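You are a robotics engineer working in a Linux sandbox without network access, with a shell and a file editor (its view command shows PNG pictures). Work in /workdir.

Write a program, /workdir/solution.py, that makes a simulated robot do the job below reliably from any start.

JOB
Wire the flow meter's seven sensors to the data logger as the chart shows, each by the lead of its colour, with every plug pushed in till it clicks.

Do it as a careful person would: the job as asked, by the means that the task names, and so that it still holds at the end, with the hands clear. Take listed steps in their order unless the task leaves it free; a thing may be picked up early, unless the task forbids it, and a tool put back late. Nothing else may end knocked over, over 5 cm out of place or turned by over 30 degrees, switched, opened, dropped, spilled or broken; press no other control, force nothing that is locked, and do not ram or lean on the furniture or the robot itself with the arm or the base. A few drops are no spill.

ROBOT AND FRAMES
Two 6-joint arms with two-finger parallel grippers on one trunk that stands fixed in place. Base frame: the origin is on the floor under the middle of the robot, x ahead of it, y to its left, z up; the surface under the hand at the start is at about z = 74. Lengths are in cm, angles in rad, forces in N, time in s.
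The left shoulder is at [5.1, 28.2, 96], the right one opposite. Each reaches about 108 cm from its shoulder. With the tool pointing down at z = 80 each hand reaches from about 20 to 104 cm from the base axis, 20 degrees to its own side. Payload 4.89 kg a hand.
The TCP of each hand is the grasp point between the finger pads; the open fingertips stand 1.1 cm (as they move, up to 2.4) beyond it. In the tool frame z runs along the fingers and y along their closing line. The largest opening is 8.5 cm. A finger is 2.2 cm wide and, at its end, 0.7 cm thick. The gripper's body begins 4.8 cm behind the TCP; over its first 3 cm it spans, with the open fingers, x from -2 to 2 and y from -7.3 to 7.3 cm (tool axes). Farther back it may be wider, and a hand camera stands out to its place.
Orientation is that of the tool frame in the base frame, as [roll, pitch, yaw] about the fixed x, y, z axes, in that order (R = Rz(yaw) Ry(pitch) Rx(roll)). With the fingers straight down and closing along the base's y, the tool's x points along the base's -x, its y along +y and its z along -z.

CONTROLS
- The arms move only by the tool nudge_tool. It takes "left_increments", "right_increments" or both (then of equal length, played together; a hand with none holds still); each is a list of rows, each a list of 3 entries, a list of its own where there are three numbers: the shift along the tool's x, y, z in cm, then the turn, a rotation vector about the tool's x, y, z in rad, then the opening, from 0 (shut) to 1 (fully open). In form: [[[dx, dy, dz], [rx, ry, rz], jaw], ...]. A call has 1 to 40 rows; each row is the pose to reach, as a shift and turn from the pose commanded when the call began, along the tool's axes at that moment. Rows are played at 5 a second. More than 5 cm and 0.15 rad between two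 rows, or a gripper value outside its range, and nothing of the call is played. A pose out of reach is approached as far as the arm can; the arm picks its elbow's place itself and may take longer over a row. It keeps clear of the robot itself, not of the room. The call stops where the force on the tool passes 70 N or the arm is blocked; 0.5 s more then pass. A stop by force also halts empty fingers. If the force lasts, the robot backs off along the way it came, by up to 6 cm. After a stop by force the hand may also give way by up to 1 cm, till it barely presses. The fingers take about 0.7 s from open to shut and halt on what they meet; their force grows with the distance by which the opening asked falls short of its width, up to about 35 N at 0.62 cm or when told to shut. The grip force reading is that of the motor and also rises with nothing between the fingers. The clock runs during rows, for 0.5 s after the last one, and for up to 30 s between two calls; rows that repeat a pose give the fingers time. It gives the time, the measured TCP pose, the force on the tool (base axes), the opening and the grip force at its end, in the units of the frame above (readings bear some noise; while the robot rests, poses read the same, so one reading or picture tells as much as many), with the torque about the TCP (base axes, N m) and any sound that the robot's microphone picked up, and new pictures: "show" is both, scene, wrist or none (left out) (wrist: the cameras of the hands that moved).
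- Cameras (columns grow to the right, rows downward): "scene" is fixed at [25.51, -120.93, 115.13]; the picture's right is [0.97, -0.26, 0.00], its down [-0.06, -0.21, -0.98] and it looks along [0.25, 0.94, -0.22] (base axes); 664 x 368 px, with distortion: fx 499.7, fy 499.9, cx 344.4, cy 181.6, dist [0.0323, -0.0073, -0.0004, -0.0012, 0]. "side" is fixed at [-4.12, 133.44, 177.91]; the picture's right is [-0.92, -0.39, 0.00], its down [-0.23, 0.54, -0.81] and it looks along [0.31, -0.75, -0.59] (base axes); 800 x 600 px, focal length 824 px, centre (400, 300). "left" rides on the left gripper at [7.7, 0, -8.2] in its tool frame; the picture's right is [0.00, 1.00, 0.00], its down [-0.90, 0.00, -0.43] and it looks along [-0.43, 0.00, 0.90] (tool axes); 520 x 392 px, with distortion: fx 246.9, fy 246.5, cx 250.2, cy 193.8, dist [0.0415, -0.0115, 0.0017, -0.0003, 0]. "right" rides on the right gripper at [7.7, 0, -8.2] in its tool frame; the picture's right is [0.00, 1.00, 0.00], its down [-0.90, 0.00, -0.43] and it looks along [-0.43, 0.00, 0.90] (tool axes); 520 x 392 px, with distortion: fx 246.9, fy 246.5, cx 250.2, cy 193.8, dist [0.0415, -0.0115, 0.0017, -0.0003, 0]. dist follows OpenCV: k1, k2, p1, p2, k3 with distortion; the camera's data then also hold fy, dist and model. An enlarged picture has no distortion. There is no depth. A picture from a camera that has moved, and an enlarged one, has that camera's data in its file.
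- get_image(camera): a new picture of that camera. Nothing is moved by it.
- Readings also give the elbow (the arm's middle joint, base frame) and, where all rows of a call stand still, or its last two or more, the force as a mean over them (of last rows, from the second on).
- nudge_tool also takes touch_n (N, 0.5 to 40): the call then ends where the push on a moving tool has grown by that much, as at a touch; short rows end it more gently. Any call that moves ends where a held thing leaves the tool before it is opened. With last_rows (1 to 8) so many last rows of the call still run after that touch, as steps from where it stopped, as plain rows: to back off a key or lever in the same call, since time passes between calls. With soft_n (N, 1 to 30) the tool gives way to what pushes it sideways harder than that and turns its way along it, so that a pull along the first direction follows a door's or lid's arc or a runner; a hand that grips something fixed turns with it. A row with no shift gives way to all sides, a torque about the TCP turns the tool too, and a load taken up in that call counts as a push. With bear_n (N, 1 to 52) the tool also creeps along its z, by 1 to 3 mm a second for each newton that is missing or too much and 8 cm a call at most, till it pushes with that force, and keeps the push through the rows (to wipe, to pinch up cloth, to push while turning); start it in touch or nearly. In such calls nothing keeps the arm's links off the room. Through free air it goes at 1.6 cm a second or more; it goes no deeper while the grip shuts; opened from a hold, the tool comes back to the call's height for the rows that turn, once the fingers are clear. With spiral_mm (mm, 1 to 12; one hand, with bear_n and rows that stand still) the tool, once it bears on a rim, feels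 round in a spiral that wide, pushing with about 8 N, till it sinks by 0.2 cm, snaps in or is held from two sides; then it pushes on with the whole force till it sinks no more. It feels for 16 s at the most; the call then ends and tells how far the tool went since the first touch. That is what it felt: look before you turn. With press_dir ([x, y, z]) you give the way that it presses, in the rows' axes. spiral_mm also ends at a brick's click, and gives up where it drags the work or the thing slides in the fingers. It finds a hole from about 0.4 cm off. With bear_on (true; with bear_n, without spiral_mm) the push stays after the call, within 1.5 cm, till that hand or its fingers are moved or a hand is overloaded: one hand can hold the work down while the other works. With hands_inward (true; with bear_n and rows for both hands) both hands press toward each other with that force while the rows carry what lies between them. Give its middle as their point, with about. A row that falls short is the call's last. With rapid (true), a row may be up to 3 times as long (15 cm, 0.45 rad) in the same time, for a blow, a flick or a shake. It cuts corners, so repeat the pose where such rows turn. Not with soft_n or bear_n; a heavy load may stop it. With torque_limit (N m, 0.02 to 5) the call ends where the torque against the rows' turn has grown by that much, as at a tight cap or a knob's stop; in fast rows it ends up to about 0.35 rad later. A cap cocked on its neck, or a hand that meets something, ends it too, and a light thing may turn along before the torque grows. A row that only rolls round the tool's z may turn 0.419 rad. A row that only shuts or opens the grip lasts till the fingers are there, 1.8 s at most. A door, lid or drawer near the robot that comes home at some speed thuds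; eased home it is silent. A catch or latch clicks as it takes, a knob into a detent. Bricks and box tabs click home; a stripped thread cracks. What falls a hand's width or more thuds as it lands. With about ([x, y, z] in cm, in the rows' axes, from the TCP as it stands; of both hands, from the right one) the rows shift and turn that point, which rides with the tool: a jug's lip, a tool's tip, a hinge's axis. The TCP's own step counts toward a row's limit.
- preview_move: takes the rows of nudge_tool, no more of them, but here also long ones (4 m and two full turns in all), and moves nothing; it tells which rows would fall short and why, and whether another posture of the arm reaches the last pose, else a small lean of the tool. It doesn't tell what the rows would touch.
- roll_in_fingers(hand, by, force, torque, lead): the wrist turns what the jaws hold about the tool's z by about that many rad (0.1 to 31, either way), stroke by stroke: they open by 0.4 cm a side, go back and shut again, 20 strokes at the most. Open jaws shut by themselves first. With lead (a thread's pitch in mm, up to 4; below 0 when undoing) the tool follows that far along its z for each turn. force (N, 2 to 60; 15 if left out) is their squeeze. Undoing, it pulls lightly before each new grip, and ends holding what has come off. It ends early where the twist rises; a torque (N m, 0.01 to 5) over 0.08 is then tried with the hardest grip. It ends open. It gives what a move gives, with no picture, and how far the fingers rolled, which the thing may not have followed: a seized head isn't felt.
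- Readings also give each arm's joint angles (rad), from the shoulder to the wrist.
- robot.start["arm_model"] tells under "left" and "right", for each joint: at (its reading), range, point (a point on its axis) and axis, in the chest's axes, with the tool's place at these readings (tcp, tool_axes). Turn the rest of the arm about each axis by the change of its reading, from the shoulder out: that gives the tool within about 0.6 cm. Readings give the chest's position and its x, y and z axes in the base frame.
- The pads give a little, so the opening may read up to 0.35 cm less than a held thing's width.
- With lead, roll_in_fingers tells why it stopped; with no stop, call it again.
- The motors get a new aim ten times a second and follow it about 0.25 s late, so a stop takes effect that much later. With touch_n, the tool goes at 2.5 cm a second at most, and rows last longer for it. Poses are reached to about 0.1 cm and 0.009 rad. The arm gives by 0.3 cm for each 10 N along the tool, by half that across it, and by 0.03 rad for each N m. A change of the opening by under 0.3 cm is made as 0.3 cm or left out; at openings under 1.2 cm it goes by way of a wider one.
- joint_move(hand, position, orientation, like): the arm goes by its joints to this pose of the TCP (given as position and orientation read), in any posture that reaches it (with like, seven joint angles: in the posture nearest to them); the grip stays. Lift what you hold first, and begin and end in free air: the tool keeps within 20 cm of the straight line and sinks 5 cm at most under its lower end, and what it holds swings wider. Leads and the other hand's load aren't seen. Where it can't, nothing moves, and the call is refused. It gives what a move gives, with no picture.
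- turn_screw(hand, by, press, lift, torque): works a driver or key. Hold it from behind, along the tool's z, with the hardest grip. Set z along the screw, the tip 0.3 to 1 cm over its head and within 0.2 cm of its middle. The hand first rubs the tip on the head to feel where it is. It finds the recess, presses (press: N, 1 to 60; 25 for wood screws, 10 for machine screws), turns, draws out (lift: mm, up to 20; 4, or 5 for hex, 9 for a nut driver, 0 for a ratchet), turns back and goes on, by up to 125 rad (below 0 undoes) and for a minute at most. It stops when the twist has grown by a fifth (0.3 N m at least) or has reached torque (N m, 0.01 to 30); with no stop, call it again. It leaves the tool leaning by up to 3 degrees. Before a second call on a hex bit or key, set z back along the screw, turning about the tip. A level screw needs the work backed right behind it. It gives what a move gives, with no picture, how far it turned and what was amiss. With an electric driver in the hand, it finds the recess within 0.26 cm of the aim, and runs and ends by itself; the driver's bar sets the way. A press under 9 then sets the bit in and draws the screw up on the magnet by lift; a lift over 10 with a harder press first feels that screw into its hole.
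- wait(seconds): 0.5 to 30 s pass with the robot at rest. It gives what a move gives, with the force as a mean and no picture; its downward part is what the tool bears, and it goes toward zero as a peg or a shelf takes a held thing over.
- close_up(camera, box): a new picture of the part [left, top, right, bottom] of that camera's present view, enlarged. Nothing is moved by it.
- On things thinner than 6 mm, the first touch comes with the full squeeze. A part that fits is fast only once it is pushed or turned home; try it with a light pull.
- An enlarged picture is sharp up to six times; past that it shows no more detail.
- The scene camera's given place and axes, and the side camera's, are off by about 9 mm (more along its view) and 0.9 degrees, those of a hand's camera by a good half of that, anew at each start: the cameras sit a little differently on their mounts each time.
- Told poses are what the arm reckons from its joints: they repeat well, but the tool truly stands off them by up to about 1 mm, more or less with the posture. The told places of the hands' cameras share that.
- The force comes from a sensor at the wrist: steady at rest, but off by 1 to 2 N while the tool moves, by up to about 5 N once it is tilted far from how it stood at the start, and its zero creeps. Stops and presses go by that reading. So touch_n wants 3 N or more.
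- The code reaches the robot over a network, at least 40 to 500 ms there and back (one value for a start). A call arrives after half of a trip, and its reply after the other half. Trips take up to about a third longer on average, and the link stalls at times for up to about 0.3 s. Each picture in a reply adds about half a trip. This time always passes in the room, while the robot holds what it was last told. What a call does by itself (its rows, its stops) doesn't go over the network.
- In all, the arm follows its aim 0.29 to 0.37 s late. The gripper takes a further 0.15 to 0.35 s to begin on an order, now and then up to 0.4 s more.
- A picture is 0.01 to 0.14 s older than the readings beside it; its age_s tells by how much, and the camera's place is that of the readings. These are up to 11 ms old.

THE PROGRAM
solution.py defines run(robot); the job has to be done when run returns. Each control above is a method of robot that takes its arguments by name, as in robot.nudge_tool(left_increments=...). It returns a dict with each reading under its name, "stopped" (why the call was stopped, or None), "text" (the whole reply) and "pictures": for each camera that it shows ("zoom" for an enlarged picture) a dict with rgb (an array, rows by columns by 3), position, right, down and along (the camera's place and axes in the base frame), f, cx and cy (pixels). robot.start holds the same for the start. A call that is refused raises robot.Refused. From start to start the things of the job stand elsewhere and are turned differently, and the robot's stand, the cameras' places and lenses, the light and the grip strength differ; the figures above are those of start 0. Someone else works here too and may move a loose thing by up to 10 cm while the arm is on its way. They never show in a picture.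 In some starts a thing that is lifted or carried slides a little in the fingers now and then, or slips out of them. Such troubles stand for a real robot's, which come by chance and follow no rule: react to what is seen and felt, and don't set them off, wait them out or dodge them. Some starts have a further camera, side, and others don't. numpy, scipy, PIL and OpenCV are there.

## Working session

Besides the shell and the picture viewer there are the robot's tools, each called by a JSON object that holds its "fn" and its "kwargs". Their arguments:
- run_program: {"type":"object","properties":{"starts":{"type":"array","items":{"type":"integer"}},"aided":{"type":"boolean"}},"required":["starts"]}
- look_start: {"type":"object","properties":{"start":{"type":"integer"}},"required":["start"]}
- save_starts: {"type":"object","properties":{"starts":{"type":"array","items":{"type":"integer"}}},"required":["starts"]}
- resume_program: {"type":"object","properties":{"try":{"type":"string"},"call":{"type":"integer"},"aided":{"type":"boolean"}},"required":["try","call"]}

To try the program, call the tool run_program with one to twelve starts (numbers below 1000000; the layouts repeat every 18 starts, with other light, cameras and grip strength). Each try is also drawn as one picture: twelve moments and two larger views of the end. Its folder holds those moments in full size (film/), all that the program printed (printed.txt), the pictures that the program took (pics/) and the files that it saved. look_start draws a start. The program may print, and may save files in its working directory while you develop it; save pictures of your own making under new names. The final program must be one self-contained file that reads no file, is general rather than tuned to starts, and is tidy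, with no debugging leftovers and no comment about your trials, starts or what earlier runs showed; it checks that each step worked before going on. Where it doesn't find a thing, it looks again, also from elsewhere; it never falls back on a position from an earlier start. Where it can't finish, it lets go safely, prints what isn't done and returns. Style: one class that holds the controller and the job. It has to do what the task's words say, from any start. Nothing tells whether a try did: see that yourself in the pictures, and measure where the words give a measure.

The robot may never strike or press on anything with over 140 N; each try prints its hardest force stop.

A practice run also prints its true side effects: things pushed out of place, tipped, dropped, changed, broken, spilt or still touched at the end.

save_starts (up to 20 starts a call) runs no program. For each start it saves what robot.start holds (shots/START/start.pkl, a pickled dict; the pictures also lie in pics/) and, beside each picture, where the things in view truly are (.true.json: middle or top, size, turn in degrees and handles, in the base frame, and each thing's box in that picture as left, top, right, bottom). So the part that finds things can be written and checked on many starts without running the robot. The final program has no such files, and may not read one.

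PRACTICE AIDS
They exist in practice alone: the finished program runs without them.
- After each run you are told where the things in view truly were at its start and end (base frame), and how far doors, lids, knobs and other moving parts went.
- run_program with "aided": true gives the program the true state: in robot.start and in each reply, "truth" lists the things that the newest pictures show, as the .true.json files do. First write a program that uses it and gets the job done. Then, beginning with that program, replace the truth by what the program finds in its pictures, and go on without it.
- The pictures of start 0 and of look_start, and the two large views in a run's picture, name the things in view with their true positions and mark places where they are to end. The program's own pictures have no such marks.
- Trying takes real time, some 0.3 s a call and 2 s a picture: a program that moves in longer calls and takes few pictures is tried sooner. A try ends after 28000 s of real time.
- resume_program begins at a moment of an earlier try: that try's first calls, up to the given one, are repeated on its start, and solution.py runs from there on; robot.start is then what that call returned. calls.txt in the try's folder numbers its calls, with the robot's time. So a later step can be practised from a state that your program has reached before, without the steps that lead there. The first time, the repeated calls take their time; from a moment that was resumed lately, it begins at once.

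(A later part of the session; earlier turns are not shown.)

View /workdir/dev/show.png

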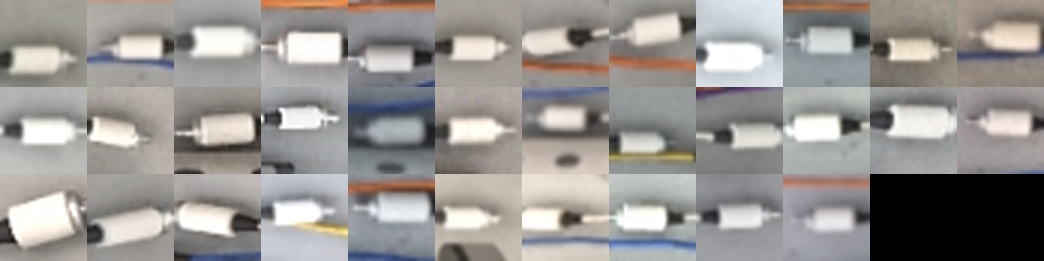

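```bash
cd /workdir; cat > dev/p0_head.py <<'E'
"""Wires the flow meter's sensors to the data logger as the chart shows.

Lengths are in cm and angles in rad, in the robot's base frame. The left hand
serves the meter and the right hand the logger.
"""
from types import SimpleNamespace as Record

import cv2
import numpy as np
from scipy import ndimage, optimize
from scipy.spatial.transform import Rotation

HANDS = ("left", "right")
UP = np.array([0.0, 0.0, 1.0])
TABLE = 74.0

# Hue of each coloured lead in degrees; the seventh lead is white.
HUES = {"red": 1, "orange": 25, "yellow": 48, "green": 134, "blue": 219, "purple": 276}
COLOURS = (*HUES, "white")

# A plug's parts as (place along its axis, radius), from the barrel's middle.
BARREL = ((-1.28, 0.65), (-1.18, 0.75), (1.18, 0.75), (1.28, 0.65))
BOOT = ((-2.47, 0.29), (-1.28, 0.5))
PLUG_RADIUS = 0.75
COLLAR_END = 1.62
PIN_END = 2.52

# The socket rows: number of sockets and their spacing, by the hand that serves them.
ROWS = {"left": (7, 4.4), "right": (8, 4.0)}
SOCKET_HEIGHT = 3.7
SOCKET_RADIUS = 0.83


class Wiring:
    """The controller and the job."""
E
cat > dev/p1_geom.py <<'E'

    # ------------------------------------------------------------ geometry

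    @staticmethod
    def heading(yaw, pitch=0.0):
        """Unit vector with this bearing and rise."""
        return np.array([np.cos(yaw) * np.cos(pitch), np.sin(yaw) * np.cos(pitch), np.sin(pitch)])

    @staticmethod
    def wrap(angle):
        return (angle + np.pi) % (2 * np.pi) - np.pi

    @staticmethod
    def attitude(yaw=0.0, lean=0.0, roll=0.0):
        """Tool axes: fingers down, the camera looking along the bearing yaw, the
        hand leaning back by lean and rolled to the right about that bearing."""
        turn = Rotation.from_euler("ZXY", [yaw, roll, -lean]).as_matrix()
        return turn @ np.diag([-1.0, 1.0, -1.0])

    @staticmethod
    def project(view, points):
        """Pixels of points in a view."""
        local = (np.asarray(points, float) - view.place) @ view.axes
        depth = np.maximum(local[..., 2], 1e-3)
        x, y = local[..., 0] / depth, local[..., 1] / depth
        k1, k2, p1, p2, k3 = view.dist
        r = np.minimum(x * x + y * y, 3.0)
        gain = 1 + r * (k1 + r * (k2 + r * k3))
        u = x * gain + 2 * p1 * x * y + p2 * (r + 2 * x * x)
        v = y * gain + 2 * p2 * x * y + p1 * (r + 2 * y * y)
        return np.stack([u, v], -1) * view.focal + view.centre

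    @staticmethod
    def rays(view, pixels):
        """Lines of sight through pixels of a view."""
        flat = (np.asarray(pixels, float).reshape(-1, 1, 2) - view.centre) / view.focal
        flat = cv2.undistortPoints(flat, np.eye(3), view.dist).reshape(-1, 2)
        return np.column_stack([flat, np.ones(len(flat))]) @ view.axes.T

    def on_plane(self, view, pixels, point, normal=UP):
        """Where the lines of sight through pixels meet a plane."""
        rays = self.rays(view, pixels)
        reach = (point - view.place) @ normal / (rays @ normal)
        return view.place + rays * reach[:, None]

    def sample(self, view, layer, points, outside=0.0):
        """Values of a layer of the view at a two-dimensional array of points."""
        pixels = np.clip(self.project(view, points), -99, 9999).astype(np.float32)
        return cv2.remap(layer, pixels[..., 0], pixels[..., 1], cv2.INTER_LINEAR,
                         borderMode=cv2.BORDER_CONSTANT, borderValue=(outside,) * 4)

    @staticmethod
    def grid(origin, across, down, columns, rows):
        """Points of a plane as an array of rows by columns."""
        return origin + np.asarray(columns)[None, :, None] * across + np.asarray(rows)[:, None, None] * down

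    @staticmethod
    def corners(xs, ys, zs):
        return np.array([[x, y, z] for x in xs for y in ys for z in zs], float)

    def paint(self, view, mask, points, value=1):
        """Fills the outline of a convex body in a mask of the view."""
        if ((points - view.place) @ view.axes[:, 2]).min() > 0.2:
            pixels = np.clip(self.project(view, points), -9999, 9999)
            cv2.fillConvexPoly(mask, cv2.convexHull(np.rint(pixels).astype(np.int32)), value)
E
cat > dev/p2_pic.py <<'E'

    # ------------------------------------------------------------ pictures

    def view_of(self, hand, picture):
        """A picture of a hand's camera, with the camera's place corrected."""
        view = Record(hand=hand, rgb=picture["rgb"], layers=None,
                      told_place=np.array(picture["position"], float),
                      told_axes=np.column_stack([picture[k] for k in ("right", "down", "along")]),
                      focal=np.array([picture["f"], picture.get("fy", picture["f"])]),
                      centre=np.array([picture["cx"], picture["cy"]]),
                      dist=np.array(picture.get("dist", np.zeros(5)), float),
                      pose=self.pose(hand), opening=self.state[hand + "_gripper_width"])
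        return self.mounted(view, self.mount[hand])

    @staticmethod
    def mounted(view, mount):
        """Sets a view's camera off its told place by a shift and a turn in its own axes."""
        view.place = view.told_place + view.told_axes @ mount[:3]
        view.axes = view.told_axes @ Rotation.from_rotvec(mount[3:]).as_matrix()
        return view

    def finger_mask(self, view, margin):
        """The pixels that the hand's own fingers cover."""
        place, axes = view.pose
        half = view.opening / 2
        tip = 2.45 - 1.35 * (half / 4.25) ** 3 + margin
        wide = 1.15 + margin
        mask = np.zeros(view.rgb.shape[:2], np.uint8)
        for side in (-1, 1):
            pad = self.corners((-wide, wide), (side * (half - margin), side * (half + 1.0 + margin)), (tip, tip - 4))
            link = self.corners((-wide - 0.3, wide + 0.3), (side * (half - margin), side * (half + 2.0 + margin)),
                                (tip - 3.4, tip - 5.5))
            knuckle = self.corners((-2.0, 2.0 + margin), (side * 0.5, side * 7.0), (-6.5,))
            for part in ((pad, link), (link, knuckle)):
                self.paint(view, mask, place + np.vstack(part) @ axes.T)
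        self.paint(view, mask, place + self.corners((-2, 2 + margin), (-4, 4), (-4.8 + margin, -6.5)) @ axes.T)
        return mask

    @staticmethod
    def balanced(rgb):
        """The picture without its colour cast."""
        image = rgb.astype(np.float32)
        pixels = image[::4, ::4].reshape(-1, 3)
        top = pixels.max(1)
        greys = pixels[(top > 60) & (top < 250) & (pixels.min(1) > 0.68 * top)]
        if len(greys) > 50:
            image /= np.median(greys / greys.mean(1, keepdims=True), 0)
        return image

    def layers(self, view):
        """For each pixel, how far it is of each lead's colour, dark, or seen at all."""
        if view.layers is None:
            image = cv2.GaussianBlur(self.balanced(view.rgb), (0, 0), 0.6)
            hue, saturation, value = cv2.split(cv2.cvtColor(image / 255, cv2.COLOR_RGB2HSV))
            grey = image.mean(2) / 255
            seen = 1.0 - self.finger_mask(view, 0.15 if self.calibrated else 0.6).astype(np.float32)
            ground = self.ground_level(grey, (saturation < 0.2) & (seen > 0) & (grey > 0.2), view.focal[0])
            vivid = np.clip((saturation - 0.22) / 0.26, 0, 1) * np.clip((value / ground - 0.25) / 0.15, 0, 1)
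            off = np.abs((hue[..., None] - np.float32(list(HUES.values())) + 180) % 360 - 180)
            nearest = np.where(off.min(2) < 35, off.argmin(2), -1)
            found = {colour: vivid * (nearest == k) for k, colour in enumerate(HUES)}
            found["white"] = np.clip((grey / ground - 1.03) / 0.12, 0, 1) * np.clip((0.24 - saturation) / 0.1, 0, 1)
            found["dark"] = np.clip((0.72 - value / ground) / 0.3, 0, 1) * (1 - vivid)
            view.layers = dict(found, seen=seen, grey=grey)
        return view.layers

    @staticmethod
    def ground_level(grey, usable, focal):
        """The brightness of the plain surface round each pixel."""
        shrink = max(1, int(focal / 60))
        small = np.where(usable, grey, np.median(grey[usable]) if usable.any() else 0.5)[::shrink, ::shrink]
        small = cv2.medianBlur(np.uint8(np.clip(small, 0, 1) * 255), 25)
        level = cv2.resize(cv2.GaussianBlur(np.float32(small) / 255, (0, 0), 3), grey.shape[::-1])
        return np.maximum(level, 0.1)

    # --------------------------------------------------------------- plugs

    def outline(self, view, middle, axis, part):
        """The outline of a part of a plug in a view, as a polygon."""
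        across = np.cross(UP, axis)
        across /= np.linalg.norm(across)
        turn = np.linspace(0, 2 * np.pi, 24, endpoint=False)[:, None]
        ring = np.cos(turn) * across + np.sin(turn) * np.cross(axis, across)
        points = np.vstack([middle + along * axis + radius * ring for along, radius in part])
        return cv2.convexHull(self.project(view, points).astype(np.float32))[:, 0]

    @staticmethod
    def integral(sums, polygon):
        """Sum of a layer inside a polygon, from its running sums along the rows, and the area."""
        edges = np.roll(polygon, -1, 0) - polygon
        steps = np.float32((np.arange(12) + 0.5) / 12)[:, None, None]
        points = polygon + edges * steps
        values = ndimage.map_coordinates(sums, [points[..., 1], points[..., 0] - 0.5], order=1, mode="nearest")
        area = points[..., 0].mean(0) @ edges[:, 1]
        return np.sign(area) * (values.mean(0) @ edges[:, 1]), abs(area)

    def plug_evidence(self, view, colour):
        """Running sums of the evidence for and against a barrel and a boot."""
        layers = self.layers(view)
        own, dark = layers[colour], layers["dark"]
        others = np.clip(sum(layers[c] for c in HUES if c != colour), 0, 1)
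        against = np.clip(1 - own - dark - 0.8 * others, 0, 1)
        return [np.cumsum((good - against - 0.3 * bad) * layers["seen"], 1) for good, bad in ((own, dark), (dark, own))]

    def plug_match(self, view, evidence, middle, axis):
        """How well a barrel and a boot at this pose explain the view, each from -1 to 1."""
        parts = [self.integral(sums, self.outline(view, middle, axis, part))
                 for sums, part in zip(evidence, (BARREL, BOOT))]
        return np.array([total / max(area, 1e-6) for total, area in parts])

    def fit_plug(self, view, evidence, start, yaw):
        """The pose of a lying plug that suits the view best, near a first guess."""
        def misfit(p):
            return -self.plug_match(view, evidence, start + [p[0], p[1], 0], self.heading(yaw + p[2])) @ [1.0, 0.6]

        simplex = np.vstack([np.zeros(3), np.diag([0.3, 0.3, 0.15])])
        best = optimize.minimize(misfit, np.zeros(3), method="Nelder-Mead",
                                 options=dict(initial_simplex=simplex, xatol=0.01, fatol=0.002)).x
        return start + [best[0], best[1], 0], self.wrap(yaw + best[2])

    def find_plugs(self, view, colours=COLOURS, around=None, reach=45.0):
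        """The plugs that lie on the table in a view."""
        layers = self.layers(view)
        step = 0.15
        span = np.arange(-reach, reach, step)
        origin = np.array([*(view.pose[0] if around is None else around)[:2], TABLE + PLUG_RADIUS])
        points = self.grid(origin, np.array([0, 1.0, 0]), np.array([1.0, 0, 0]), span, span)
        steep = np.linalg.norm(points - view.place, axis=2) < 2.0 * (view.place[2] - TABLE)
        free = layers["seen"] * (1 - self.device_mask(view))
        dark = cv2.blur(self.sample(view, layers["dark"] * free, points), (4, 4))
        disc = cv2.getStructuringElement(cv2.MORPH_ELLIPSE, (11, 11)).astype(np.float32)
        turns = np.linspace(-np.pi, np.pi, 36, endpoint=False)
        ways = np.array([np.cos(turns), np.sin(turns)]) / step
        plugs = []
        for colour in colours:
            flat = self.sample(view, layers[colour] * free, points) * steep
            fill = cv2.filter2D(flat, -1, disc / disc.sum())
            weight = fill * 0.2 + cv2.GaussianBlur(flat, (0, 0), 0.8 / step)
            peaks = (weight == cv2.dilate(weight, np.ones((11, 11)))) & (fill > 0.45) & (cv2.blur(flat, (33, 33)) < 0.45)
            evidence = None
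            for peak in np.argwhere(peaks):
                behind = np.max([ndimage.map_coordinates(dark, peak[:, None] - ways * back, order=1)
                                 for back in (1.3, 1.8, 2.3)], 0)
                if behind.max() < 0.35:
                    continue
                evidence = evidence or self.plug_evidence(view, colour)
                start = points[tuple(peak)]
                yaw = max(turns[behind > 0.3],
                          key=lambda t: self.plug_match(view, evidence, start, self.heading(t)).sum())
                middle, yaw = self.fit_plug(view, evidence, start, yaw)
                barrel, boot = self.plug_match(view, evidence, middle, self.heading(yaw))
                beside = self.grid(middle, self.heading(yaw), self.heading(yaw + np.pi / 2), (-1, 0, 1), (-1.9, -1.6, 1.6, 1.9))
                spill = self.sample(view, layers[colour], beside).mean()
                tail = self.grid(middle, self.heading(yaw), self.heading(yaw + np.pi / 2), (-2.6, -2.2, -1.8), (-1.2, 1.2))
                spill += self.sample(view, layers["dark"], tail).mean()
                score = barrel + 0.6 * boot - spill
                if barrel > 0.25 and boot > 0.0 and score > 0.5:
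                    plugs.append(Record(colour=colour, middle=middle, yaw=yaw, score=score, view=view))
        return self.distinct(plugs)

    @staticmethod
    def distinct(plugs):
        """The best sighting of each plug, at most two of a colour."""
        kept = []
        for plug in sorted(plugs, key=lambda p: -p.score):
            same = [k for k in kept if k.colour == plug.colour]
            if len(same) < 2 and all(np.linalg.norm(k.middle - plug.middle) > 3.0 for k in same):
                kept.append(plug)
        return kept

    def device_mask(self, view):
        return np.zeros(view.rgb.shape[:2], np.float32)
E
cat > dev/p3_tmp.py <<'E'

    def __init__(self, robot):
        self.robot = robot
        self.state = robot.start
        self.mount = {hand: np.zeros(6) for hand in HANDS}
        self.calibrated = False

    def pose(self, hand):
        axes = Rotation.from_euler("xyz", self.state[hand + "_orientation"]).as_matrix()
        return np.array(self.state[hand + "_position"], float), axes
E
cat dev/p0_head.py dev/p1_geom.py dev/p2_pic.py dev/p3_tmp.py > dev/w.py
cat > dev/t_plugs.py <<'E'
import sys,pickle,json,time,glob
sys.path.insert(0,'dev')
from w import *
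np.set_printoptions(precision=2,suppress=True)
ims=[]
for s in range(18):
    d=pickle.load(open(f'shots/{s}/start.pkl','rb'))
    W=Wiring(Record(start=d))
    T={}
    for f in glob.glob(f'shots/{s}/pics/*.true.json'):
        for t in json.load(open(f))['things']:
            if 'plug' in t['name']: T[(t['name'].split()[0],tuple(t['centre']))]=t
    line=f'{s}: '
    for c in HANDS:
        v=W.view_of(c,d['pictures'][c]); t0=time.time()
        P=W.find_plugs(v); im=v.rgb.copy()
        im[W.layers(v)['seen']==0]//=2
        line+=f' | {c} {len(P)} {time.time()-t0:.1f}s'
        for p in P:
            for part in(BARREL,BOOT): cv2.polylines(im,[np.int32(W.outline(v,p.middle,W.heading(p.yaw),part)*16)],True,(0,255,255),1,cv2.LINE_AA,4)
            cand=[(np.linalg.norm(np.array(k[1])-p.middle),t) for k,t in T.items() if k[0]==p.colour]
            if cand:
                e,t=min(cand,key=lambda a:a[0]); ey=np.degrees(W.wrap(p.yaw-np.radians(t['yaw']-90)))
                line+=f' {p.colour[:2]}{p.score:.1f}/{e:.1f}/{ey:.0f}'
            else: line+=f' {p.colour[:2]}{p.score:.1f}'
        ims.append(im)
    print(line)
idx=[int(a) for a in sys.argv[1:]]
if idx: cv2.imwrite('dev/show.png',np.vstack([np.hstack([ims[2*i],ims[2*i+1]]) for i in idx])[...,::-1])
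E
python3 dev/t_plugs.py 5 11
```

```text
0:  | left 8 0.7s re1.2/1.2/1 ye1.1/1.0/1 or1.1 gr1.0/1.0/2 bl0.9/0.8/0 pu0.8 wh0.8/0.9/-1 bl0.6/20.9/166 | right 8 0.4s re1.1/0.8/0 ye1.1/0.7/2 or1.0 bl1.0/0.9/2 gr1.0/0.8/0 pu0.9 wh0.8/0.8/4 or0.7
1:  | left 3 0.7s ye1.0/0.1/0 gr0.7/0.2/1 ye0.5/1.0/-14 | right 7 0.6s pu1.3 gr1.3/0.8/-0 or1.3 re1.2/1.0/-3 wh1.2/0.5/1 ye1.1/0.7/-10 bl1.0/0.6/-5
2:  | left 6 0.7s re1.1/0.5/-2 or1.0 ye1.0/0.6/-1 gr0.9/0.6/-2 bl0.9/0.7/-5 pu0.7 | right 8 0.4s re1.0/0.4/1 bl0.9/0.8/2 wh0.9/0.4/9 or0.9 ye0.8/0.5/1 gr0.8/0.6/1 pu0.7 or0.6
3:  | left 3 0.5s re1.0/0.5/-3 gr0.7/0.4/-2 pu0.6 | right 7 0.4s re1.3/0.9/2 or1.2 gr1.2/0.9/4 bl1.2/1.0/3 pu1.2 ye1.1/1.3/3 wh0.9/1.2/6
4:  | left 10 0.7s re1.2/0.4/0 or1.1 ye1.1/0.4/-0 gr1.1/0.5/1 bl1.0/0.6/0 wh0.9/0.3/-3 pu0.9 ye0.9/0.6/-1 wh0.7/0.9/-1 bl0.6/12.7/-155 | right 7 0.5s re1.3/1.0/-2 bl1.2/0.8/-0 or1.1 gr1.1/0.9/-1 ye1.1/0.7/-0 pu1.0 wh1.0/0.8/-0
5:  | left 2 0.7s ye0.8/0.8/-0 gr0.8/1.1/5 | right 7 0.5s re1.3/0.3/0 bl1.2/0.5/3 or1.2 ye1.1/0.2/3 pu1.1 gr1.1/0.3/2 wh1.0/0.2/7
6:  | left 7 0.8s or1.0 ye1.0/0.3/-0 re1.0/0.2/-1 wh1.0/0.6/-4 gr0.9/0.3/-1 pu0.8 bl0.7/17.8/-174 | right 7 0.6s re1.2/1.2/-0 ye1.1/1.1/2 bl1.1/1.4/2 or1.1 pu1.1 wh1.0/1.0/0 gr1.0/1.2/1
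7:  | left 5 0.6s re1.0/0.2/1 wh0.8/0.3/-4 pu0.7 gr0.7/0.2/1 bl0.7/14.4/-167 | right 6 0.5s re1.0/0.5/1 bl0.9/0.4/2 ye0.8/0.4/1 gr0.8/0.6/3 pu0.7 or0.6
8:  | left 7 0.7s ye1.1/1.2/-1 or1.1 re1.1/1.1/0 bl1.1/1.3/5 gr0.9/1.1/1 wh0.9/1.1/-4 pu0.8 | right 7 0.5s re1.3/0.6/1 gr1.3/0.6/0 or1.3 bl1.2/0.7/2 ye1.1/0.5/1 pu1.0 wh0.9/0.8/-7
9:  | left 9 0.7s ye1.0/1.1/2 or1.0 ye0.9/1.1/-1 wh0.9/1.0/-2 re0.9/0.6/0 bl0.9/1.0/-2 bl0.8/13.1/-148 gr0.8/0.7/-0 pu0.5 | right 6 0.5s re1.3/0.5/-1 or1.2 gr1.2/0.5/-1 bl1.2/0.4/-2 pu1.0 ye1.0/0.8/1
10:  | left 8 0.7s re1.1/0.4/3 ye1.1/0.4/0 bl1.0/10.5/-144 or1.0 wh1.0/0.3/3 gr0.9/0.4/2 bl0.9/0.5/11 pu0.8 | right 8 0.5s ye1.0/0.7/-1 re0.9/0.5/-1 bl0.9/0.9/1 pu0.8 gr0.7/0.7/0 wh0.7/0.9/-14 or0.5 or0.5
11:  | left 5 0.6s re1.0/1.4/-2 bl0.9/13.3/-158 bl0.7/1.9/139 gr0.7/1.5/-1 pu0.6 | right 6 0.4s ye1.1/0.3/-6 re0.8/0.2/2 bl0.8/0.3/7 pu0.7 gr0.5/1.5/-7 or0.5
12:  | left 9 0.9s ye1.1/1.0/-2 re1.1/0.7/-1 or1.1 bl1.0/0.6/-6 ye0.9/1.2/2 gr0.9/0.5/-1 pu0.9 pu0.8 bl0.5/27.7/-158 | right 7 0.6s re1.2/0.2/1 ye1.2/0.4/-1 or1.2 gr1.0/0.2/1 wh1.0/0.5/5 pu0.9 bl0.6/1.9/-11
13:  | left 7 0.6s re1.2/0.3/1 or1.2 ye1.1/0.4/-0 bl1.1/0.4/-1 wh1.0/0.5/-2 pu1.0 gr0.9/0.3/0 | right 7 0.5s re1.2/0.6/1 bl1.2/0.8/1 or1.2 ye1.0/0.8/2 gr1.0/0.7/1 pu0.9 wh0.8/0.5/5
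14:  | left 6 0.7s ye1.2/0.2/1 or1.1 bl1.0/0.2/2 bl1.0/18.3/-108 wh0.9/0.1/2 ye0.5/18.7/18 | right 12 1.0s ye1.1/0.4/-4 or1.1 bl1.1/0.6/-1 gr1.1/0.5/-1 re1.0/0.4/-0 or1.0 pu1.0 wh0.9/0.5/-4 ye0.9/0.6/-1 wh0.9/0.4/4 pu0.9 bl0.8/0.4/-0
15:  | left 5 0.5s ye1.0/1.0/-3 ye0.8/0.8/1 gr0.7/0.8/-1 bl0.6/15.7/-166 pu0.6 | right 7 0.5s re1.3/1.0/0 or1.3 bl1.2/1.0/4 gr1.2/1.0/2 ye1.1/1.1/3 wh1.1/0.8/14 pu1.0
16:  | left 3 0.7s bl0.9/17.3/-143 ye0.7/1.1/2 bl0.6/1.6/105 | right 8 0.6s gr1.2/0.9/-1 re1.2/1.1/1 ye1.2/0.4/0 bl1.2/1.1/2 or1.1 pu1.1 wh1.0/0.6/4 or0.9
17:  | left 8 0.6s ye1.1/0.3/-1 or1.0 re1.0/0.5/1 wh0.9/0.2/-6 gr0.8/0.2/-3 gr0.7/0.7/2 pu0.7 bl0.6/21.7/-177 | right 8 0.5s or1.0 ye1.0/0.4/2 re1.0/0.6/3 gr0.9/0.6/-0 bl0.8/0.3/3 wh0.8/0.4/10 pu0.7 re0.6/0.3/-2
```

```bash
cd /workdir; cat > dev/t_l.py <<'E'
import sys,pickle
sys.path.insert(0,'dev')
from w import *
ims=[]
for s in (1,5,16):
    d=pickle.load(open(f'shots/{s}/start.pkl','rb'))
    W=Wiring(Record(start=d)); v=W.view_of('left',d['pictures']['left']); L=W.layers(v)
    vis=np.dstack([sum(L[c] for c in HUES),L['white'],L['dark']])*255*(0.4+0.6*L['seen'][...,None])
    ims.append(np.hstack([cv2.resize(a[0:290,180:440],None,fx=2,fy=2,interpolation=cv2.INTER_NEAREST) for a in (np.uint8(np.clip(vis,0,255)),)]))
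cv2.imwrite('dev/show.png',np.hstack(ims)[...,::-1])
E
python3 dev/t_l.py
```

```text
(no output)
```

View /workdir/dev/show.png

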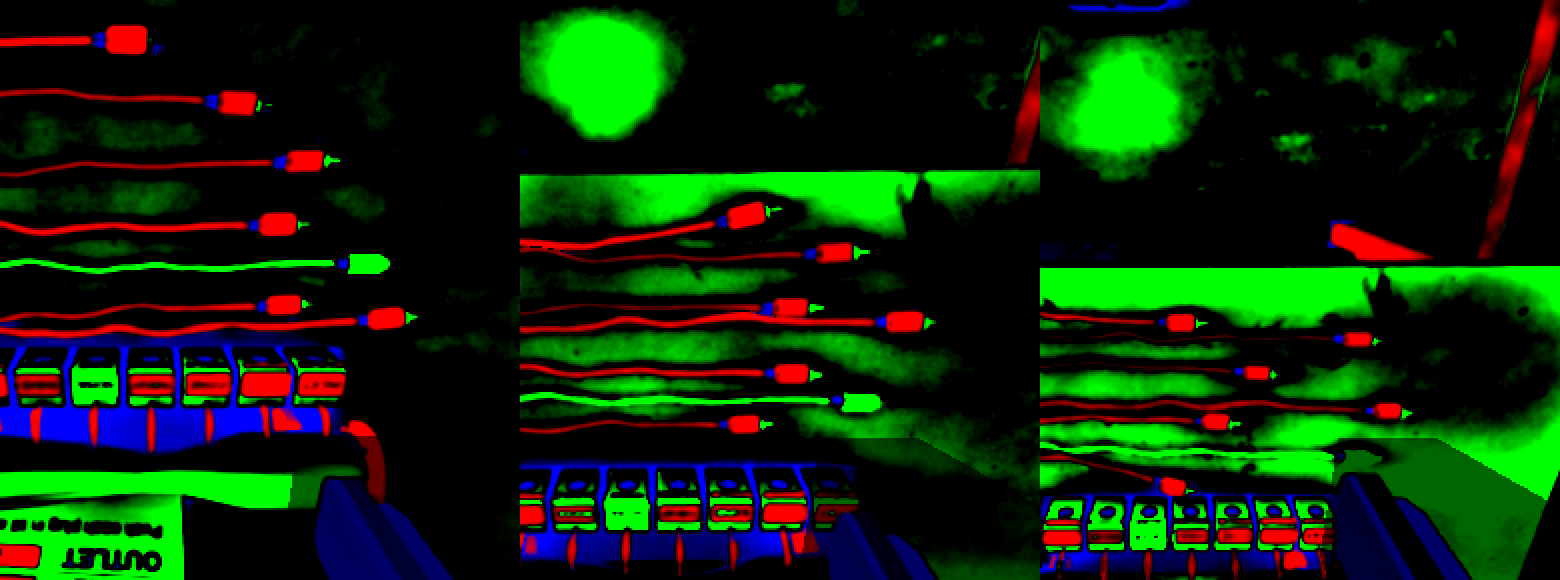

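```bash
cd /workdir; python3 - <<'E'
s=open('dev/p2_pic.py').read()
a=s.index('    def layers(self, view):'); b=s.index('    # --------------------------------------------------------------- plugs')
s=s[:a]+'''    def layers(self, view):
        """For each pixel, how far it is of each lead's colour, dark, or seen at all."""
        if view.layers is None:
            image = cv2.GaussianBlur(self.balanced(view.rgb), (0, 0), 0.6)
            hue, saturation, value = cv2.split(cv2.cvtColor(image / 255, cv2.COLOR_RGB2HSV))
            grey = image.mean(2) / 255
            seen = 1.0 - self.finger_mask(view, 0.15 if self.calibrated else 0.6).astype(np.float32)
            scale = view.focal[0] / (1.2 * (view.place[2] - TABLE))
            ground = self.ground_level(grey, (saturation < 0.2) & (seen > 0) & (grey > 0.2), scale)
            vivid = np.clip((saturation - 0.22) / 0.26, 0, 1) * np.clip((value / ground - 0.25) / 0.15, 0, 1)
            off = np.abs((hue[..., None] - np.float32(list(HUES.values())) + 180) % 360 - 180)
            nearest = np.where(off.min(2) < 35, off.argmin(2), -1)
            found = {colour: vivid * (nearest == k) for k, colour in enumerate(HUES)}
            found["white"] = np.clip((grey / ground - 1.06) / 0.12, 0, 1) * np.clip((0.24 - saturation) / 0.1, 0, 1)
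            found["dark"] = np.clip((0.78 - value / ground) / 0.3, 0, 1) * (1 - vivid)
            view.layers = dict(found, seen=seen, grey=grey)
        return view.layers

    @staticmethod
    def ground_level(grey, usable, scale):
        """The brightness of the plain surface round each pixel; scale is in pixels a cm."""
        size = tuple(max(8, int(side * min(1.0, 3.0 / scale))) for side in grey.shape[::-1])
        weight = cv2.resize(np.float32(usable), size, interpolation=cv2.INTER_AREA)
        small = cv2.resize(grey * usable, size, interpolation=cv2.INTER_AREA) / np.maximum(weight, 1e-3)
        if weight.max() > 0.5:
            small = small[tuple(ndimage.distance_transform_edt(weight <= 0.5, return_distances=False, return_indices=True))]
        level = cv2.medianBlur(np.uint8(np.clip(small, 0, 1) * 255), 21)
        return np.maximum(cv2.resize(np.float32(level) / 255, grey.shape[::-1]), 0.1)

'''+s[b:]
s=s.replace("if behind.max() < 0.35:","if behind.max() < 0.25:").replace("turns[behind > 0.3]","turns[behind > 0.2]").replace("boot > 0.0 and","boot > -0.2 and")
open('dev/p2_pic.py','w').write(s)
E
cat dev/p0_head.py dev/p1_geom.py dev/p2_pic.py dev/p3_tmp.py > dev/w.py; python3 dev/t_plugs.py | sed 's/\/[0-9.]*\/[-0-9]*//g'
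cat > dev/p3_sock.py <<'E'

    # ------------------------------------------------------------- sockets

    def match_socket(self, view, guess, yaw, search):
        """The middle of a socket near a guess, in the upright plane across the
        bearing yaw, and how well it matches."""
        step = 0.04
        span = np.arange(-1.2, 1.21, step)
        radius = np.hypot(*np.meshgrid(span, span))
        pattern = np.float32(np.select([radius < 0.3, radius < 0.39, radius < SOCKET_RADIUS], [0.15, 0.7, 0.25], 1.0))
        blur = max(0.04, 0.9 * np.linalg.norm(guess - view.place) / view.focal[0])
        pattern = cv2.GaussianBlur(pattern, (0, 0), blur / step)
        shifts = int(search / step)
        wide = np.arange(-shifts, len(span) + shifts) * step + span[0]
        across = self.heading(yaw + np.pi / 2)
        points = self.grid(guess, across, UP, wide, wide)
        layers = self.layers(view)
        scores = cv2.matchTemplate(self.sample(view, layers["grey"], points), pattern, cv2.TM_CCOEFF_NORMED)
        row, column = np.unravel_index(scores[1:-1, 1:-1].argmax(), np.subtract(scores.shape, 2))
        near = scores[row:row + 3, column:column + 3]
        fine = [np.clip((a - c) / (2 * min(a - 2 * b + c, -1e-9)), -1, 1) for a, b, c in (near[1], near[:, 1])]
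        middle = guess + step * ((column + 1 + fine[0] - shifts) * across + (row + 1 + fine[1] - shifts) * UP)
        seen = self.sample(view, layers["seen"], self.grid(middle, across, UP, span[::6], span[::6])).min()
        return middle, near[1, 1] * (seen > 0.9)

    def find_row(self, view, count, pitch):
        """The row of so many sockets at this spacing in a view, or None."""
        grey = self.layers(view)["grey"]
        spots = grey < 0.62 * cv2.morphologyEx(grey, cv2.MORPH_CLOSE, np.ones((27, 27)))
        _, _, stats, centres = cv2.connectedComponentsWithStats(np.uint8(spots))
        centres = centres[(stats[:, 4] > 12) & (stats[:, 2:4].max(1) < 45)]
        if len(centres) < count:
            return None
        guesses = self.on_plane(view, centres, UP * (TABLE + SOCKET_HEIGHT))
        ahead = (guesses - view.place) @ view.axes[:, 2]
        matches = [self.match_socket(view, guess, 0.0, 0.4) for guess in guesses[(ahead > 8) & (ahead < 60)]]
        points = np.array([middle for middle, score in matches if score > 0.75]).reshape(-1, 3)
        if len(points) < count:
            return None
        points = self.on_plane(view, self.project(view, points), UP * (TABLE + SOCKET_HEIGHT))
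        for first in points:
            for last in points:
                stride = (last - first) / (count - 1)
                if stride[1] < 0.7 * pitch or abs(np.linalg.norm(stride) / pitch - 1) > 0.05:
                    continue
                wanted = first + np.arange(-1, count + 1)[:, None] * stride
                there = np.linalg.norm(wanted[:, None] - points, axis=2).min(1) < 0.6
                if there[1:-1].all() and not there[[0, -1]].any():
                    yaw = np.arctan2(stride[1], stride[0]) - np.pi / 2
                    return Record(count=count, pitch=np.linalg.norm(stride), middle=(first + last) / 2, yaw=yaw)
        return None

    def sockets(self, row):
        """The sockets of a row, from the left as the robot faces them."""
        places = ((row.count - 1) / 2 - np.arange(row.count)) * row.pitch
        return row.middle + places[:, None] * self.heading(row.yaw + np.pi / 2)

    def calibrate(self, hand, views):
        """Finds how a hand's camera sits on its mount and where its row of sockets
        is, from views of the row. Tells whether the views agree."""
        row = self.rows[hand]

        def apply(p):
            row.middle, row.yaw, row.pitch = p[6:9].copy(), p[9], p[10]
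            self.mount[hand] = p[:6].copy()
            for view in views:
                self.mounted(view, p[:6])

        def misfit(p):
            apply(p)
            places = self.sockets(row)
            errors = [(self.project(view, places[which]) - pixels).ravel() for view, which, pixels in sightings]
            beliefs = [p[:3] / 0.5, p[3:6] / 0.01, [(p[8] - TABLE - SOCKET_HEIGHT) / 0.05, (p[10] - ROWS[hand][1]) / 0.01]]
            return np.concatenate([np.concatenate(errors) / 0.5, *beliefs])

        p = np.array([*self.mount[hand], *row.middle, row.yaw, row.pitch])
        for search in (1.8, 0.5):
            sightings = []
            for view in views:
                matches = [self.match_socket(view, place, row.yaw, search) for place in self.sockets(row)]
                which = [k for k, (_, score) in enumerate(matches) if score > 0.75]
                if len(which) >= 3:
                    sightings.append((view, which, self.project(view, [matches[k][0] for k in which])))
            if len(sightings) < 3:
                return False
            p = optimize.least_squares(misfit, p, loss="soft_l1", x_scale=[1] * 3 + [0.02] * 3 + [1] * 3 + [0.02] * 2).x
            error = 0.5 * np.median(np.abs(misfit(p)[:-8]))
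        print("calib", hand, p.round(3), error, [len(w) for _, w, _ in sightings])  # DEV
        return error < 0.8
E
cat > dev/p4_move.py <<'E'

    # -------------------------------------------------------------- motion

    def __init__(self, robot):
        self.robot = robot
        self.state = robot.start
        self.opening = {hand: FULL_OPENING for hand in HANDS}
        self.mount = {hand: np.zeros(6) for hand in HANDS}
        self.calibrated = False
        self.rows = {}

    def pose(self, hand):
        axes = Rotation.from_euler("xyz", self.state[hand + "_orientation"]).as_matrix()
        return np.array(self.state[hand + "_position"], float), axes

    def path(self, hand, goals, step, turn):
        """The poses, a row apart, that lead through the goals."""
        place, axes = self.pose(hand)
        poses = []
        for goal, goal_axes in goals:
            spin = Rotation.from_matrix(axes.T @ goal_axes).as_rotvec()
            count = int(max(np.linalg.norm(goal - place) / step, np.linalg.norm(spin) / turn)) + 1
            poses += [(place + (goal - place) * k / count, axes @ Rotation.from_rotvec(spin * k / count).as_matrix())
                      for k in range(1, count + 1)]
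            place, axes = goal, goal_axes
        return poses

    def move(self, goals, step=3.5, turn=0.13, **options):
        """Takes each hand named through its list of (place, axes). Tells whether they all arrived."""
        paths = {hand: self.path(hand, route, step, turn) for hand, route in goals.items()}
        length = max(len(path) for path in paths.values())
        for first in range(0, length, 40):
            rows = {}
            for hand, path in paths.items():
                place, axes = self.pose(hand)
                poses = [path[min(k, len(path) - 1)] for k in range(first, min(first + 40, length))]
                rows[hand + "_increments"] = [
                    [((goal - place) @ axes).tolist(), Rotation.from_matrix(axes.T @ goal_axes).as_rotvec().tolist(),
                     self.opening[hand] / FULL_OPENING] for goal, goal_axes in poses]
            self.state = self.robot.nudge_tool(**rows, **options)
            self.trace(goals)  # DEV
            if self.state["stopped"] or not self.arrived({hand: path[min(first + 40, len(path)) - 1] for hand, path in paths.items()}):
                return False
        return True

    def arrived(self, goals):
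        return all(np.linalg.norm(self.pose(hand)[0] - place) < 0.7
                   and Rotation.from_matrix(self.pose(hand)[1].T @ axes).magnitude() < 0.08
                   for hand, (place, axes) in goals.items())

    def look(self, hand, points=None):
        """A new view from a hand's camera; given points, an enlarged one that holds them all."""
        if points is None:
            view = self.view_of(hand, self.robot.get_image(camera=hand)["pictures"][hand])
        else:
            whole = self.camera(hand)
            size = np.array(whole.rgb.shape[1::-1], float)
            pixels = self.project(whole, points)
            extent = size * np.clip((np.ptp(pixels, axis=0) / size).max(), 1 / 6, 1)
            corner = np.clip((pixels.min(0) + pixels.max(0) - extent) / 2, 0, size - extent)
            box = [int(value) for value in (*corner, *(corner + extent))]
            view = self.view_of(hand, self.robot.close_up(camera=hand, box=box)["pictures"]["zoom"])
        self.keep(view)  # DEV
        return view

    def camera(self, hand, pose=None):
        """The view that a hand's camera has at its present pose or another, without the picture."""
        view = Record(**vars(self.first_view[hand]))
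        (start, start_axes), (place, axes) = view.pose, pose or self.pose(hand)
        view.told_place = place + axes @ start_axes.T @ (view.told_place - start)
        view.told_axes = axes @ start_axes.T @ view.told_axes
        return self.mounted(view, self.mount[hand])

    def pose_to_see(self, hand, target, distance, axes):
        """The pose with these axes that has the target in the middle of the hand's picture."""
        camera = self.camera(hand, (np.zeros(3), axes))
        return target - camera.place - distance * camera.axes[:, 2], axes
E
sed -i 's/^TABLE = 74.0/TABLE = 74.0\nFULL_OPENING = 8.5/' dev/p0_head.py
cat > dev/p9_dev.py <<'E'

    # DEVBEGIN
    kept = None
    tag = ""

    def keep(self, view):
        if self.kept is None:
            self.kept = []
        view.tag = self.tag
        view.time = self.state["time_s"]
        view.mount = self.mount[view.hand].copy()
        view.truth = self.state.get("truth")
        self.kept.append(view)

    def dump(self):
        import pickle
        out = [{k: v for k, v in vars(view).items() if k != "layers"} for view in self.kept or []]
        pickle.dump(dict(views=out, rows={h: vars(r) for h, r in self.rows.items() if r}, mount=self.mount), open("views.pkl", "wb"))

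    def trace(self, hands):
        r = self.state
        with open("trace.txt", "a") as f:
            for h in hands:
                print(self.tag, h[0], r["time_s"], r[h + "_position"], r[h + "_orientation"], "F", r[h + "_ft_force"], "w", r[h + "_gripper_width"],
                      r[h + "_grasp_force"], r.get("heard", ""), r.get(f"the {h} tool went since the first touch", ""), (r["stopped"] or "")[:110], file=f)
    # DEVEND
E
cat > dev/x1.py <<'E'

    def survey(self):
        self.first_view = {hand: self.view_of(hand, self.state["pictures"][hand]) for hand in HANDS}
        plugs = [p for view in self.first_view.values() for p in self.find_plugs(view)]
        middle = np.median([p.middle - 32 * self.heading(p.yaw) for p in plugs], 0)
        side = {"left": 1, "right": -1}
        self.tag = "row"
        print(self.move({h: [(np.array([middle[0] - 1, middle[1] + 20 * side[h], 95]), self.attitude(0, 0.5))] for h in HANDS}))
        views = {h: [self.look(h)] for h in HANDS}
        for h in HANDS:
            self.rows[h] = self.find_row(views[h][0], *ROWS[h])
        print(middle, self.rows)
        if None in self.rows.values():
            return
        self.tag = "cal"
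        for yaw, lean in ((0, 0.9), (0.55, 0.35), (-0.55, 0.35)):
            print(self.move({h: [self.pose_to_see(h, self.rows[h].middle, 23, self.attitude(self.rows[h].yaw + yaw, lean))] for h in HANDS}))
            for h in HANDS:
                views[h].append(self.look(h))
        for h in HANDS:
            self.calibrate(h, views[h])
        self.calibrated = True
        self.tag = "plugs"
        print(self.move({h: [(np.array([self.rows[h].middle[0] - 11, self.rows[h].middle[1] + 10 * side[h], 93]), self.attitude(0, 0.0))] for h in HANDS}))
        for h in HANDS:
            print([(p.colour, p.middle.round(2).tolist()[:2], round(np.degrees(p.yaw) + 90), round(p.score, 2)) for p in self.find_plugs(self.look(h))])
        self.tag = "chart"
        row = self.rows["right"]
        print(self.move({"right": [(row.middle + [-4, 8, 32], self.attitude(0, 0.5))], "left": [(self.rows["left"].middle + [-10, 20, 22], self.attitude(0, 0.2))]}))
        self.look("right")


def run(robot):
    job = Wiring(robot)
    try:
        job.survey()
    finally:
        job.dump()
E
cat dev/p0_head.py dev/p1_geom.py dev/p2_pic.py dev/p3_sock.py dev/p4_move.py dev/p9_dev.py dev/x1.py > solution.py
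```

```text
0:  | left 9 0.9s re1.2 or1.1 ye1.1 gr1.0 bl0.9 wh0.9 pu0.8 bl0.8 ye0.6 | right 7 0.6s re1.2 or1.1 bl1.1 gr1.1 ye1.1 pu0.9 wh0.8
1:  | left 9 1.2s ye1.0 wh0.9 or0.9 bl0.9 re0.9 bl0.8 gr0.6 ye0.6 pu0.6 | right 9 0.9s or1.3 gr1.3 re1.2 pu1.2 wh1.2 ye1.2 bl1.0 wh0.8 or0.5
2:  | left 7 0.9s re1.2 or1.1 ye1.1 gr1.0 bl0.9 pu0.9 bl0.6 | right 7 0.5s re1.1 wh1.0 or1.0 bl1.0 gr0.9 ye0.9 pu0.8
3:  | left 5 0.7s re1.1 or1.1 gr0.9 pu0.8 wh0.7 | right 8 0.6s re1.3 gr1.3 or1.3 ye1.2 bl1.2 pu1.2 wh1.0 wh1.0
4:  | left 10 1.0s re1.2 or1.1 ye1.1 gr1.0 ye0.9 bl0.9 wh0.9 pu0.9 wh0.8 bl0.6 | right 9 0.8s re1.2 bl1.2 gr1.2 or1.1 wh1.1 ye1.0 pu0.9 wh0.6 or0.6
5:  | left 5 0.8s gr1.0 ye0.9 or0.9 re0.8 wh0.6 | right 9 0.8s re1.2 or1.2 bl1.2 ye1.1 pu1.1 gr1.1 wh1.0 wh0.9 or0.6
6:  | left 8 1.0s re1.1 ye1.0 wh1.0 or1.0 bl0.9 gr0.9 bl0.8 pu0.8 | right 9 0.7s bl1.2 re1.2 wh1.1 or1.1 ye1.1 gr1.0 pu1.0 or0.7 wh0.5
7:  | left 8 0.6s re1.1 or1.1 ye1.0 wh1.0 bl0.9 bl0.8 pu0.8 gr0.8 | right 8 0.7s re1.1 ye1.0 gr0.9 bl0.9 wh0.8 pu0.8 or0.7 wh0.5
8:  | left 8 0.8s ye1.1 re1.1 or1.1 bl1.0 wh1.0 gr1.0 bl0.9 pu0.8 | right 9 0.7s re1.3 gr1.3 bl1.3 or1.2 ye1.1 pu1.0 wh0.8 wh0.7 or0.7
9:  | left 10 0.9s re1.1 or1.0 ye1.0 bl1.0 ye1.0 bl1.0 wh0.9 gr0.8 wh0.7 pu0.6 | right 7 0.8s re1.2 or1.2 bl1.1 gr1.1 ye1.0 wh1.0 pu0.9
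10:  | left 9 0.9s re1.2 ye1.1 or1.1 wh1.0 bl1.0 bl0.9 gr0.9 pu0.7 wh0.7 | right 8 0.6s re1.0 ye0.9 or0.9 bl0.9 gr0.8 wh0.8 or0.7 pu0.7
11:  | left 8 0.9s re1.1 or1.0 ye1.0 gr0.8 bl0.8 wh0.8 pu0.7 bl0.7 | right 7 0.6s re1.2 ye1.1 bl1.0 wh0.9 pu0.9 gr0.7 or0.6
12:  | left 8 1.0s re1.2 ye1.2 or1.1 gr1.0 bl0.9 pu0.9 pu0.9 ye0.9 | right 8 0.8s re1.3 ye1.2 or1.2 wh1.1 gr1.1 pu0.9 wh0.9 bl0.5
13:  | left 8 0.7s or1.2 ye1.2 re1.1 wh1.0 gr1.0 pu1.0 bl0.9 bl0.9 | right 8 0.7s or1.1 re1.1 bl1.1 ye1.1 gr1.0 pu0.9 wh0.8 or0.6
14:  | left 6 0.6s ye1.2 or1.0 wh1.0 bl1.0 bl1.0 ye0.6 | right 12 1.4s ye1.2 or1.1 re1.1 or1.0 gr1.0 pu1.0 wh1.0 bl1.0 ye0.9 wh0.9 bl0.9 pu0.8
15:  | left 8 0.7s ye1.0 re1.0 or0.9 ye0.8 wh0.8 bl0.7 gr0.7 pu0.6 | right 8 0.6s re1.3 or1.3 bl1.3 gr1.2 ye1.1 pu1.0 wh0.9 or0.6
16:  | left 8 0.9s bl1.0 or0.7 ye0.7 re0.7 bl0.6 ye0.6 gr0.5 pu0.5 | right 9 0.7s gr1.2 bl1.2 re1.2 ye1.2 or1.2 pu1.1 wh1.1 wh0.8 or0.6
17:  | left 8 0.7s or1.2 ye1.1 re1.1 wh1.0 gr0.9 pu0.9 bl0.8 gr0.7 | right 9 0.6s or1.1 ye1.1 re1.0 wh0.9 pu0.8 gr0.8 bl0.7 re0.7 wh0.5
```

{"fn": "run_program", "kwargs": {"starts": [0,14]}}

```text
start 0: the program ran to its end; ended at 17 s after 17 calls; force stops 0; side effects: none; picture: runs/005_start0/film.png
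truly, at the start (base frame, cm): red lead middle [45.5, -1.7, 74.2]; red plug middle [45.6, 30.3, 74.7], turned 180.0 degrees; red plug middle [45.3, -33.7, 74.7], turned 0.0 degrees; yellow lead middle [54.3, 7.6, 74.2]; yellow plug middle [54.8, 39.5, 74.7], turned 179.0 degrees; yellow plug middle [53.9, -24.4, 74.7], turned -1.0 degrees; blue lead middle [62.8, -6.4, 74.2]; blue plug middle [63.5, 25.6, 74.7], turned 179.0 degrees; blue plug middle [62.1, -38.4, 74.7], turned -1.0 degrees; green lead middle [52.0, 0.7, 74.2]; green plug middle [52.0, 32.7, 74.7], turned -180.0 degrees; green plug middle [52.1, -31.3, 74.7], turned 0.0 degrees; white lead middle [60.8, 7.0, 74.2]; white plug middle [60.8, 39.0, 74.7], turned 180.0 degrees; white plug middle [60.8, -25.0, 74.7], turned 0.0 degrees; purple lead middle [50.4, 8.6, 74.2]
truly, at the end (base frame, cm): red lead middle [45.5, -1.7, 74.2]; red plug middle [45.6, 30.3, 74.7], turned 180.0 degrees; red plug middle [45.3, -33.7, 74.7], turned 0.0 degrees; yellow lead middle [54.3, 7.6, 74.2]; yellow plug middle [54.8, 39.5, 74.7], turned 179.0 degrees; yellow plug middle [53.9, -24.4, 74.7], turned -1.0 degrees; blue lead middle [62.8, -6.4, 74.2]; blue plug middle [63.5, 25.6, 74.7], turned 179.0 degrees; blue plug middle [62.1, -38.4, 74.7], turned -1.0 degrees; green lead middle [52.0, 0.7, 74.2]; green plug middle [52.0, 32.7, 74.7], turned -180.0 degrees; green plug middle [52.1, -31.3, 74.7], turned 0.0 degrees; white lead middle [60.8, 7.0, 74.2]; white plug middle [60.8, 39.0, 74.7], turned 180.0 degrees; white plug middle [60.8, -25.0, 74.7], turned 0.0 degrees; purple lead middle [50.4, 8.6, 74.2]
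True
[56.70748609  4.1365241  74.75      ] {'left': namespace(count=7, pitch=np.float64(4.427934277961389), middle=array([68.12052092, 23.05235541, 77.7       ]), yaw=np.float64(-0.004739652026713115)), 'right': namespace(count=8, pitch=np.float64(3.8573006378393653), middle=array([ 67.55464134, -14.09502798,  77.7       ]), yaw=np.float64(0.014053080507201221))}
True
True
True
calib left [-1.1200e-01  1.7100e-01 -3.8100e-01  1.7000e-02  0.0000e+00 -2.0000e-03
  6.7587e+01  2.2930e+01  7.7645e+01 -2.0000e-03  4.4050e+00] 0.13347165250560522 [7, 7, 5, 5]
calib right [-2.9100e-01  8.5000e-02 -8.9200e-01  6.0000e-03 -7.0000e-03  8.0000e-03
  6.7431e+01 -1.4500e+01  7.7570e+01  0.0000e+00  3.9920e+00] 0.07218826878025197 [8, 8, 6, 6]
True
[('yellow', [55.01, 39.2], 179, np.float32(1.27)), ('green', [52.2, 32.45], 180, np.float32(1.21)), ('red', [45.99, 30.03], 180, np.float32(1.2)), ('orange', [58.03, 29.71], 179, np.float32(1.17)), ('purple', [51.06, 40.24], 180, np.float32(1.09)), ('white', [60.93, 38.59], 178, np.float32(1.05)), ('blue', [63.48, 25.35], 177, np.float32(0.92))]
[('red', [45.07, -33.69], -1, np.float32(1.36)), ('green', [51.91, -31.18], 0, np.float32(1.34)), ('orange', [57.29, -34.05], 0, np.float32(1.3)), ('blue', [62.12, -38.43], 0, np.float32(1.29)), ('yellow', [53.7, -24.2], -1, np.float32(1.25)), ('white', [60.79, -24.78], 1, np.float32(1.25)), ('purple', [49.71, -23.1], 0, np.float32(1.21)), ('white', [69.75, -17.06], -5, np.float32(0.82))]
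True

start 14: the program ran to its end; ended at 18 s after 17 calls; force stops 0; side effects: none; picture: runs/005_start14/film.png
truly, at the start (base frame, cm): red lead middle [31.3, -49.1, 74.2]; red plug middle [31.4, -17.1, 74.7], turned 180.0 degrees; red plug middle [31.1, -81.1, 74.7], turned -1.0 degrees; yellow lead middle [51.7, -34.2, 74.2]; yellow plug middle [51.5, -2.2, 74.7], turned -180.0 degrees; yellow plug middle [51.8, -66.2, 74.7], turned 0.0 degrees; blue lead middle [50.0, -46.1, 74.2]; blue plug middle [49.3, -14.1, 74.7], turned -179.0 degrees; blue plug middle [50.8, -78.0, 74.7], turned 1.0 degrees; green lead middle [37.2, -49.6, 74.2]; green plug middle [38.0, -17.6, 74.7], turned 179.0 degrees; green plug middle [36.4, -81.5, 74.7], turned -2.0 degrees; white lead middle [46.3, -42.3, 74.2]; white plug middle [42.7, -10.8, 74.7], turned -166.0 degrees; white plug middle [48.2, -73.8, 74.7], turned -10.0 degrees; purple lead middle [33.1, -42.5, 74.2]
truly, at the end (base frame, cm): red lead middle [31.3, -49.1, 74.2]; red plug middle [31.4, -17.1, 74.7], turned 180.0 degrees; red plug middle [31.1, -81.1, 74.7], turned -1.0 degrees; yellow lead middle [51.7, -34.2, 74.2]; yellow plug middle [51.5, -2.2, 74.7], turned -180.0 degrees; yellow plug middle [51.8, -66.2, 74.7], turned 0.0 degrees; blue lead middle [50.0, -46.1, 74.2]; blue plug middle [49.3, -14.1, 74.7], turned -179.0 degrees; blue plug middle [50.8, -78.0, 74.7], turned 1.0 degrees; green lead middle [37.2, -49.6, 74.2]; green plug middle [38.0, -17.6, 74.7], turned 179.0 degrees; green plug middle [36.4, -81.5, 74.7], turned -2.0 degrees; white lead middle [46.3, -42.3, 74.2]; white plug middle [42.7, -10.8, 74.7], turned -166.0 degrees; white plug middle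 [48.2, -73.8, 74.7], turned -10.0 degrees; purple lead middle [33.1, -42.5, 74.2]
True
[ 49.17274448 -44.51519159  74.75      ] {'left': namespace(count=7, pitch=np.float64(4.498321245766938), middle=array([ 52.49090561, -26.84699901,  77.7       ]), yaw=np.float64(0.003307453821491224)), 'right': namespace(count=8, pitch=np.float64(3.9677844758445757), middle=array([ 52.79200432, -64.75116874,  77.7       ]), yaw=np.float64(-0.006703935189289245))}
True
False
True
calib left [ 8.7000e-02  2.9000e-01  2.7900e-01  1.1000e-02 -8.0000e-03  1.0000e-03
  5.2600e+01 -2.7001e+01  7.7661e+01 -1.0000e-03  4.4870e+00] 0.1418855716440106 [7, 7, 7, 5]
calib right [ 1.600e-01 -3.130e-01 -8.000e-03 -3.000e-03 -0.000e+00 -3.000e-03
  5.251e+01 -6.465e+01  7.773e+01 -4.000e-03  3.939e+00] 0.11703464230532745 [8, 8, 8, 6]
True
[('red', [31.55, -17.32], 180, np.float32(1.36)), ('orange', [40.93, -20.32], 164, np.float32(1.29)), ('white', [42.83, -10.97], 192, np.float32(1.27)), ('purple', [33.05, -10.76], 180, np.float32(1.25)), ('green', [38.11, -17.78], 179, np.float32(1.24)), ('blue', [49.33, -14.31], 180, np.float32(1.16))]
[('red', [31.11, -81.1], -1, np.float32(1.39)), ('green', [36.38, -81.53], -2, np.float32(1.35)), ('purple', [33.33, -74.41], 0, np.float32(1.33)), ('orange', [45.8, -83.16], 9, np.float32(1.32)), ('yellow', [52.01, -65.92], -4, np.float32(1.23)), ('white', [48.4, -73.76], -6, np.float32(1.22)), ('blue', [50.9, -78.02], 2, np.float32(1.22)), ('white', [54.88, -76.88], 183, np.float32(1.02)), ('yellow', [52.26, -62.14], 176, np.float32(0.53))]
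True
```

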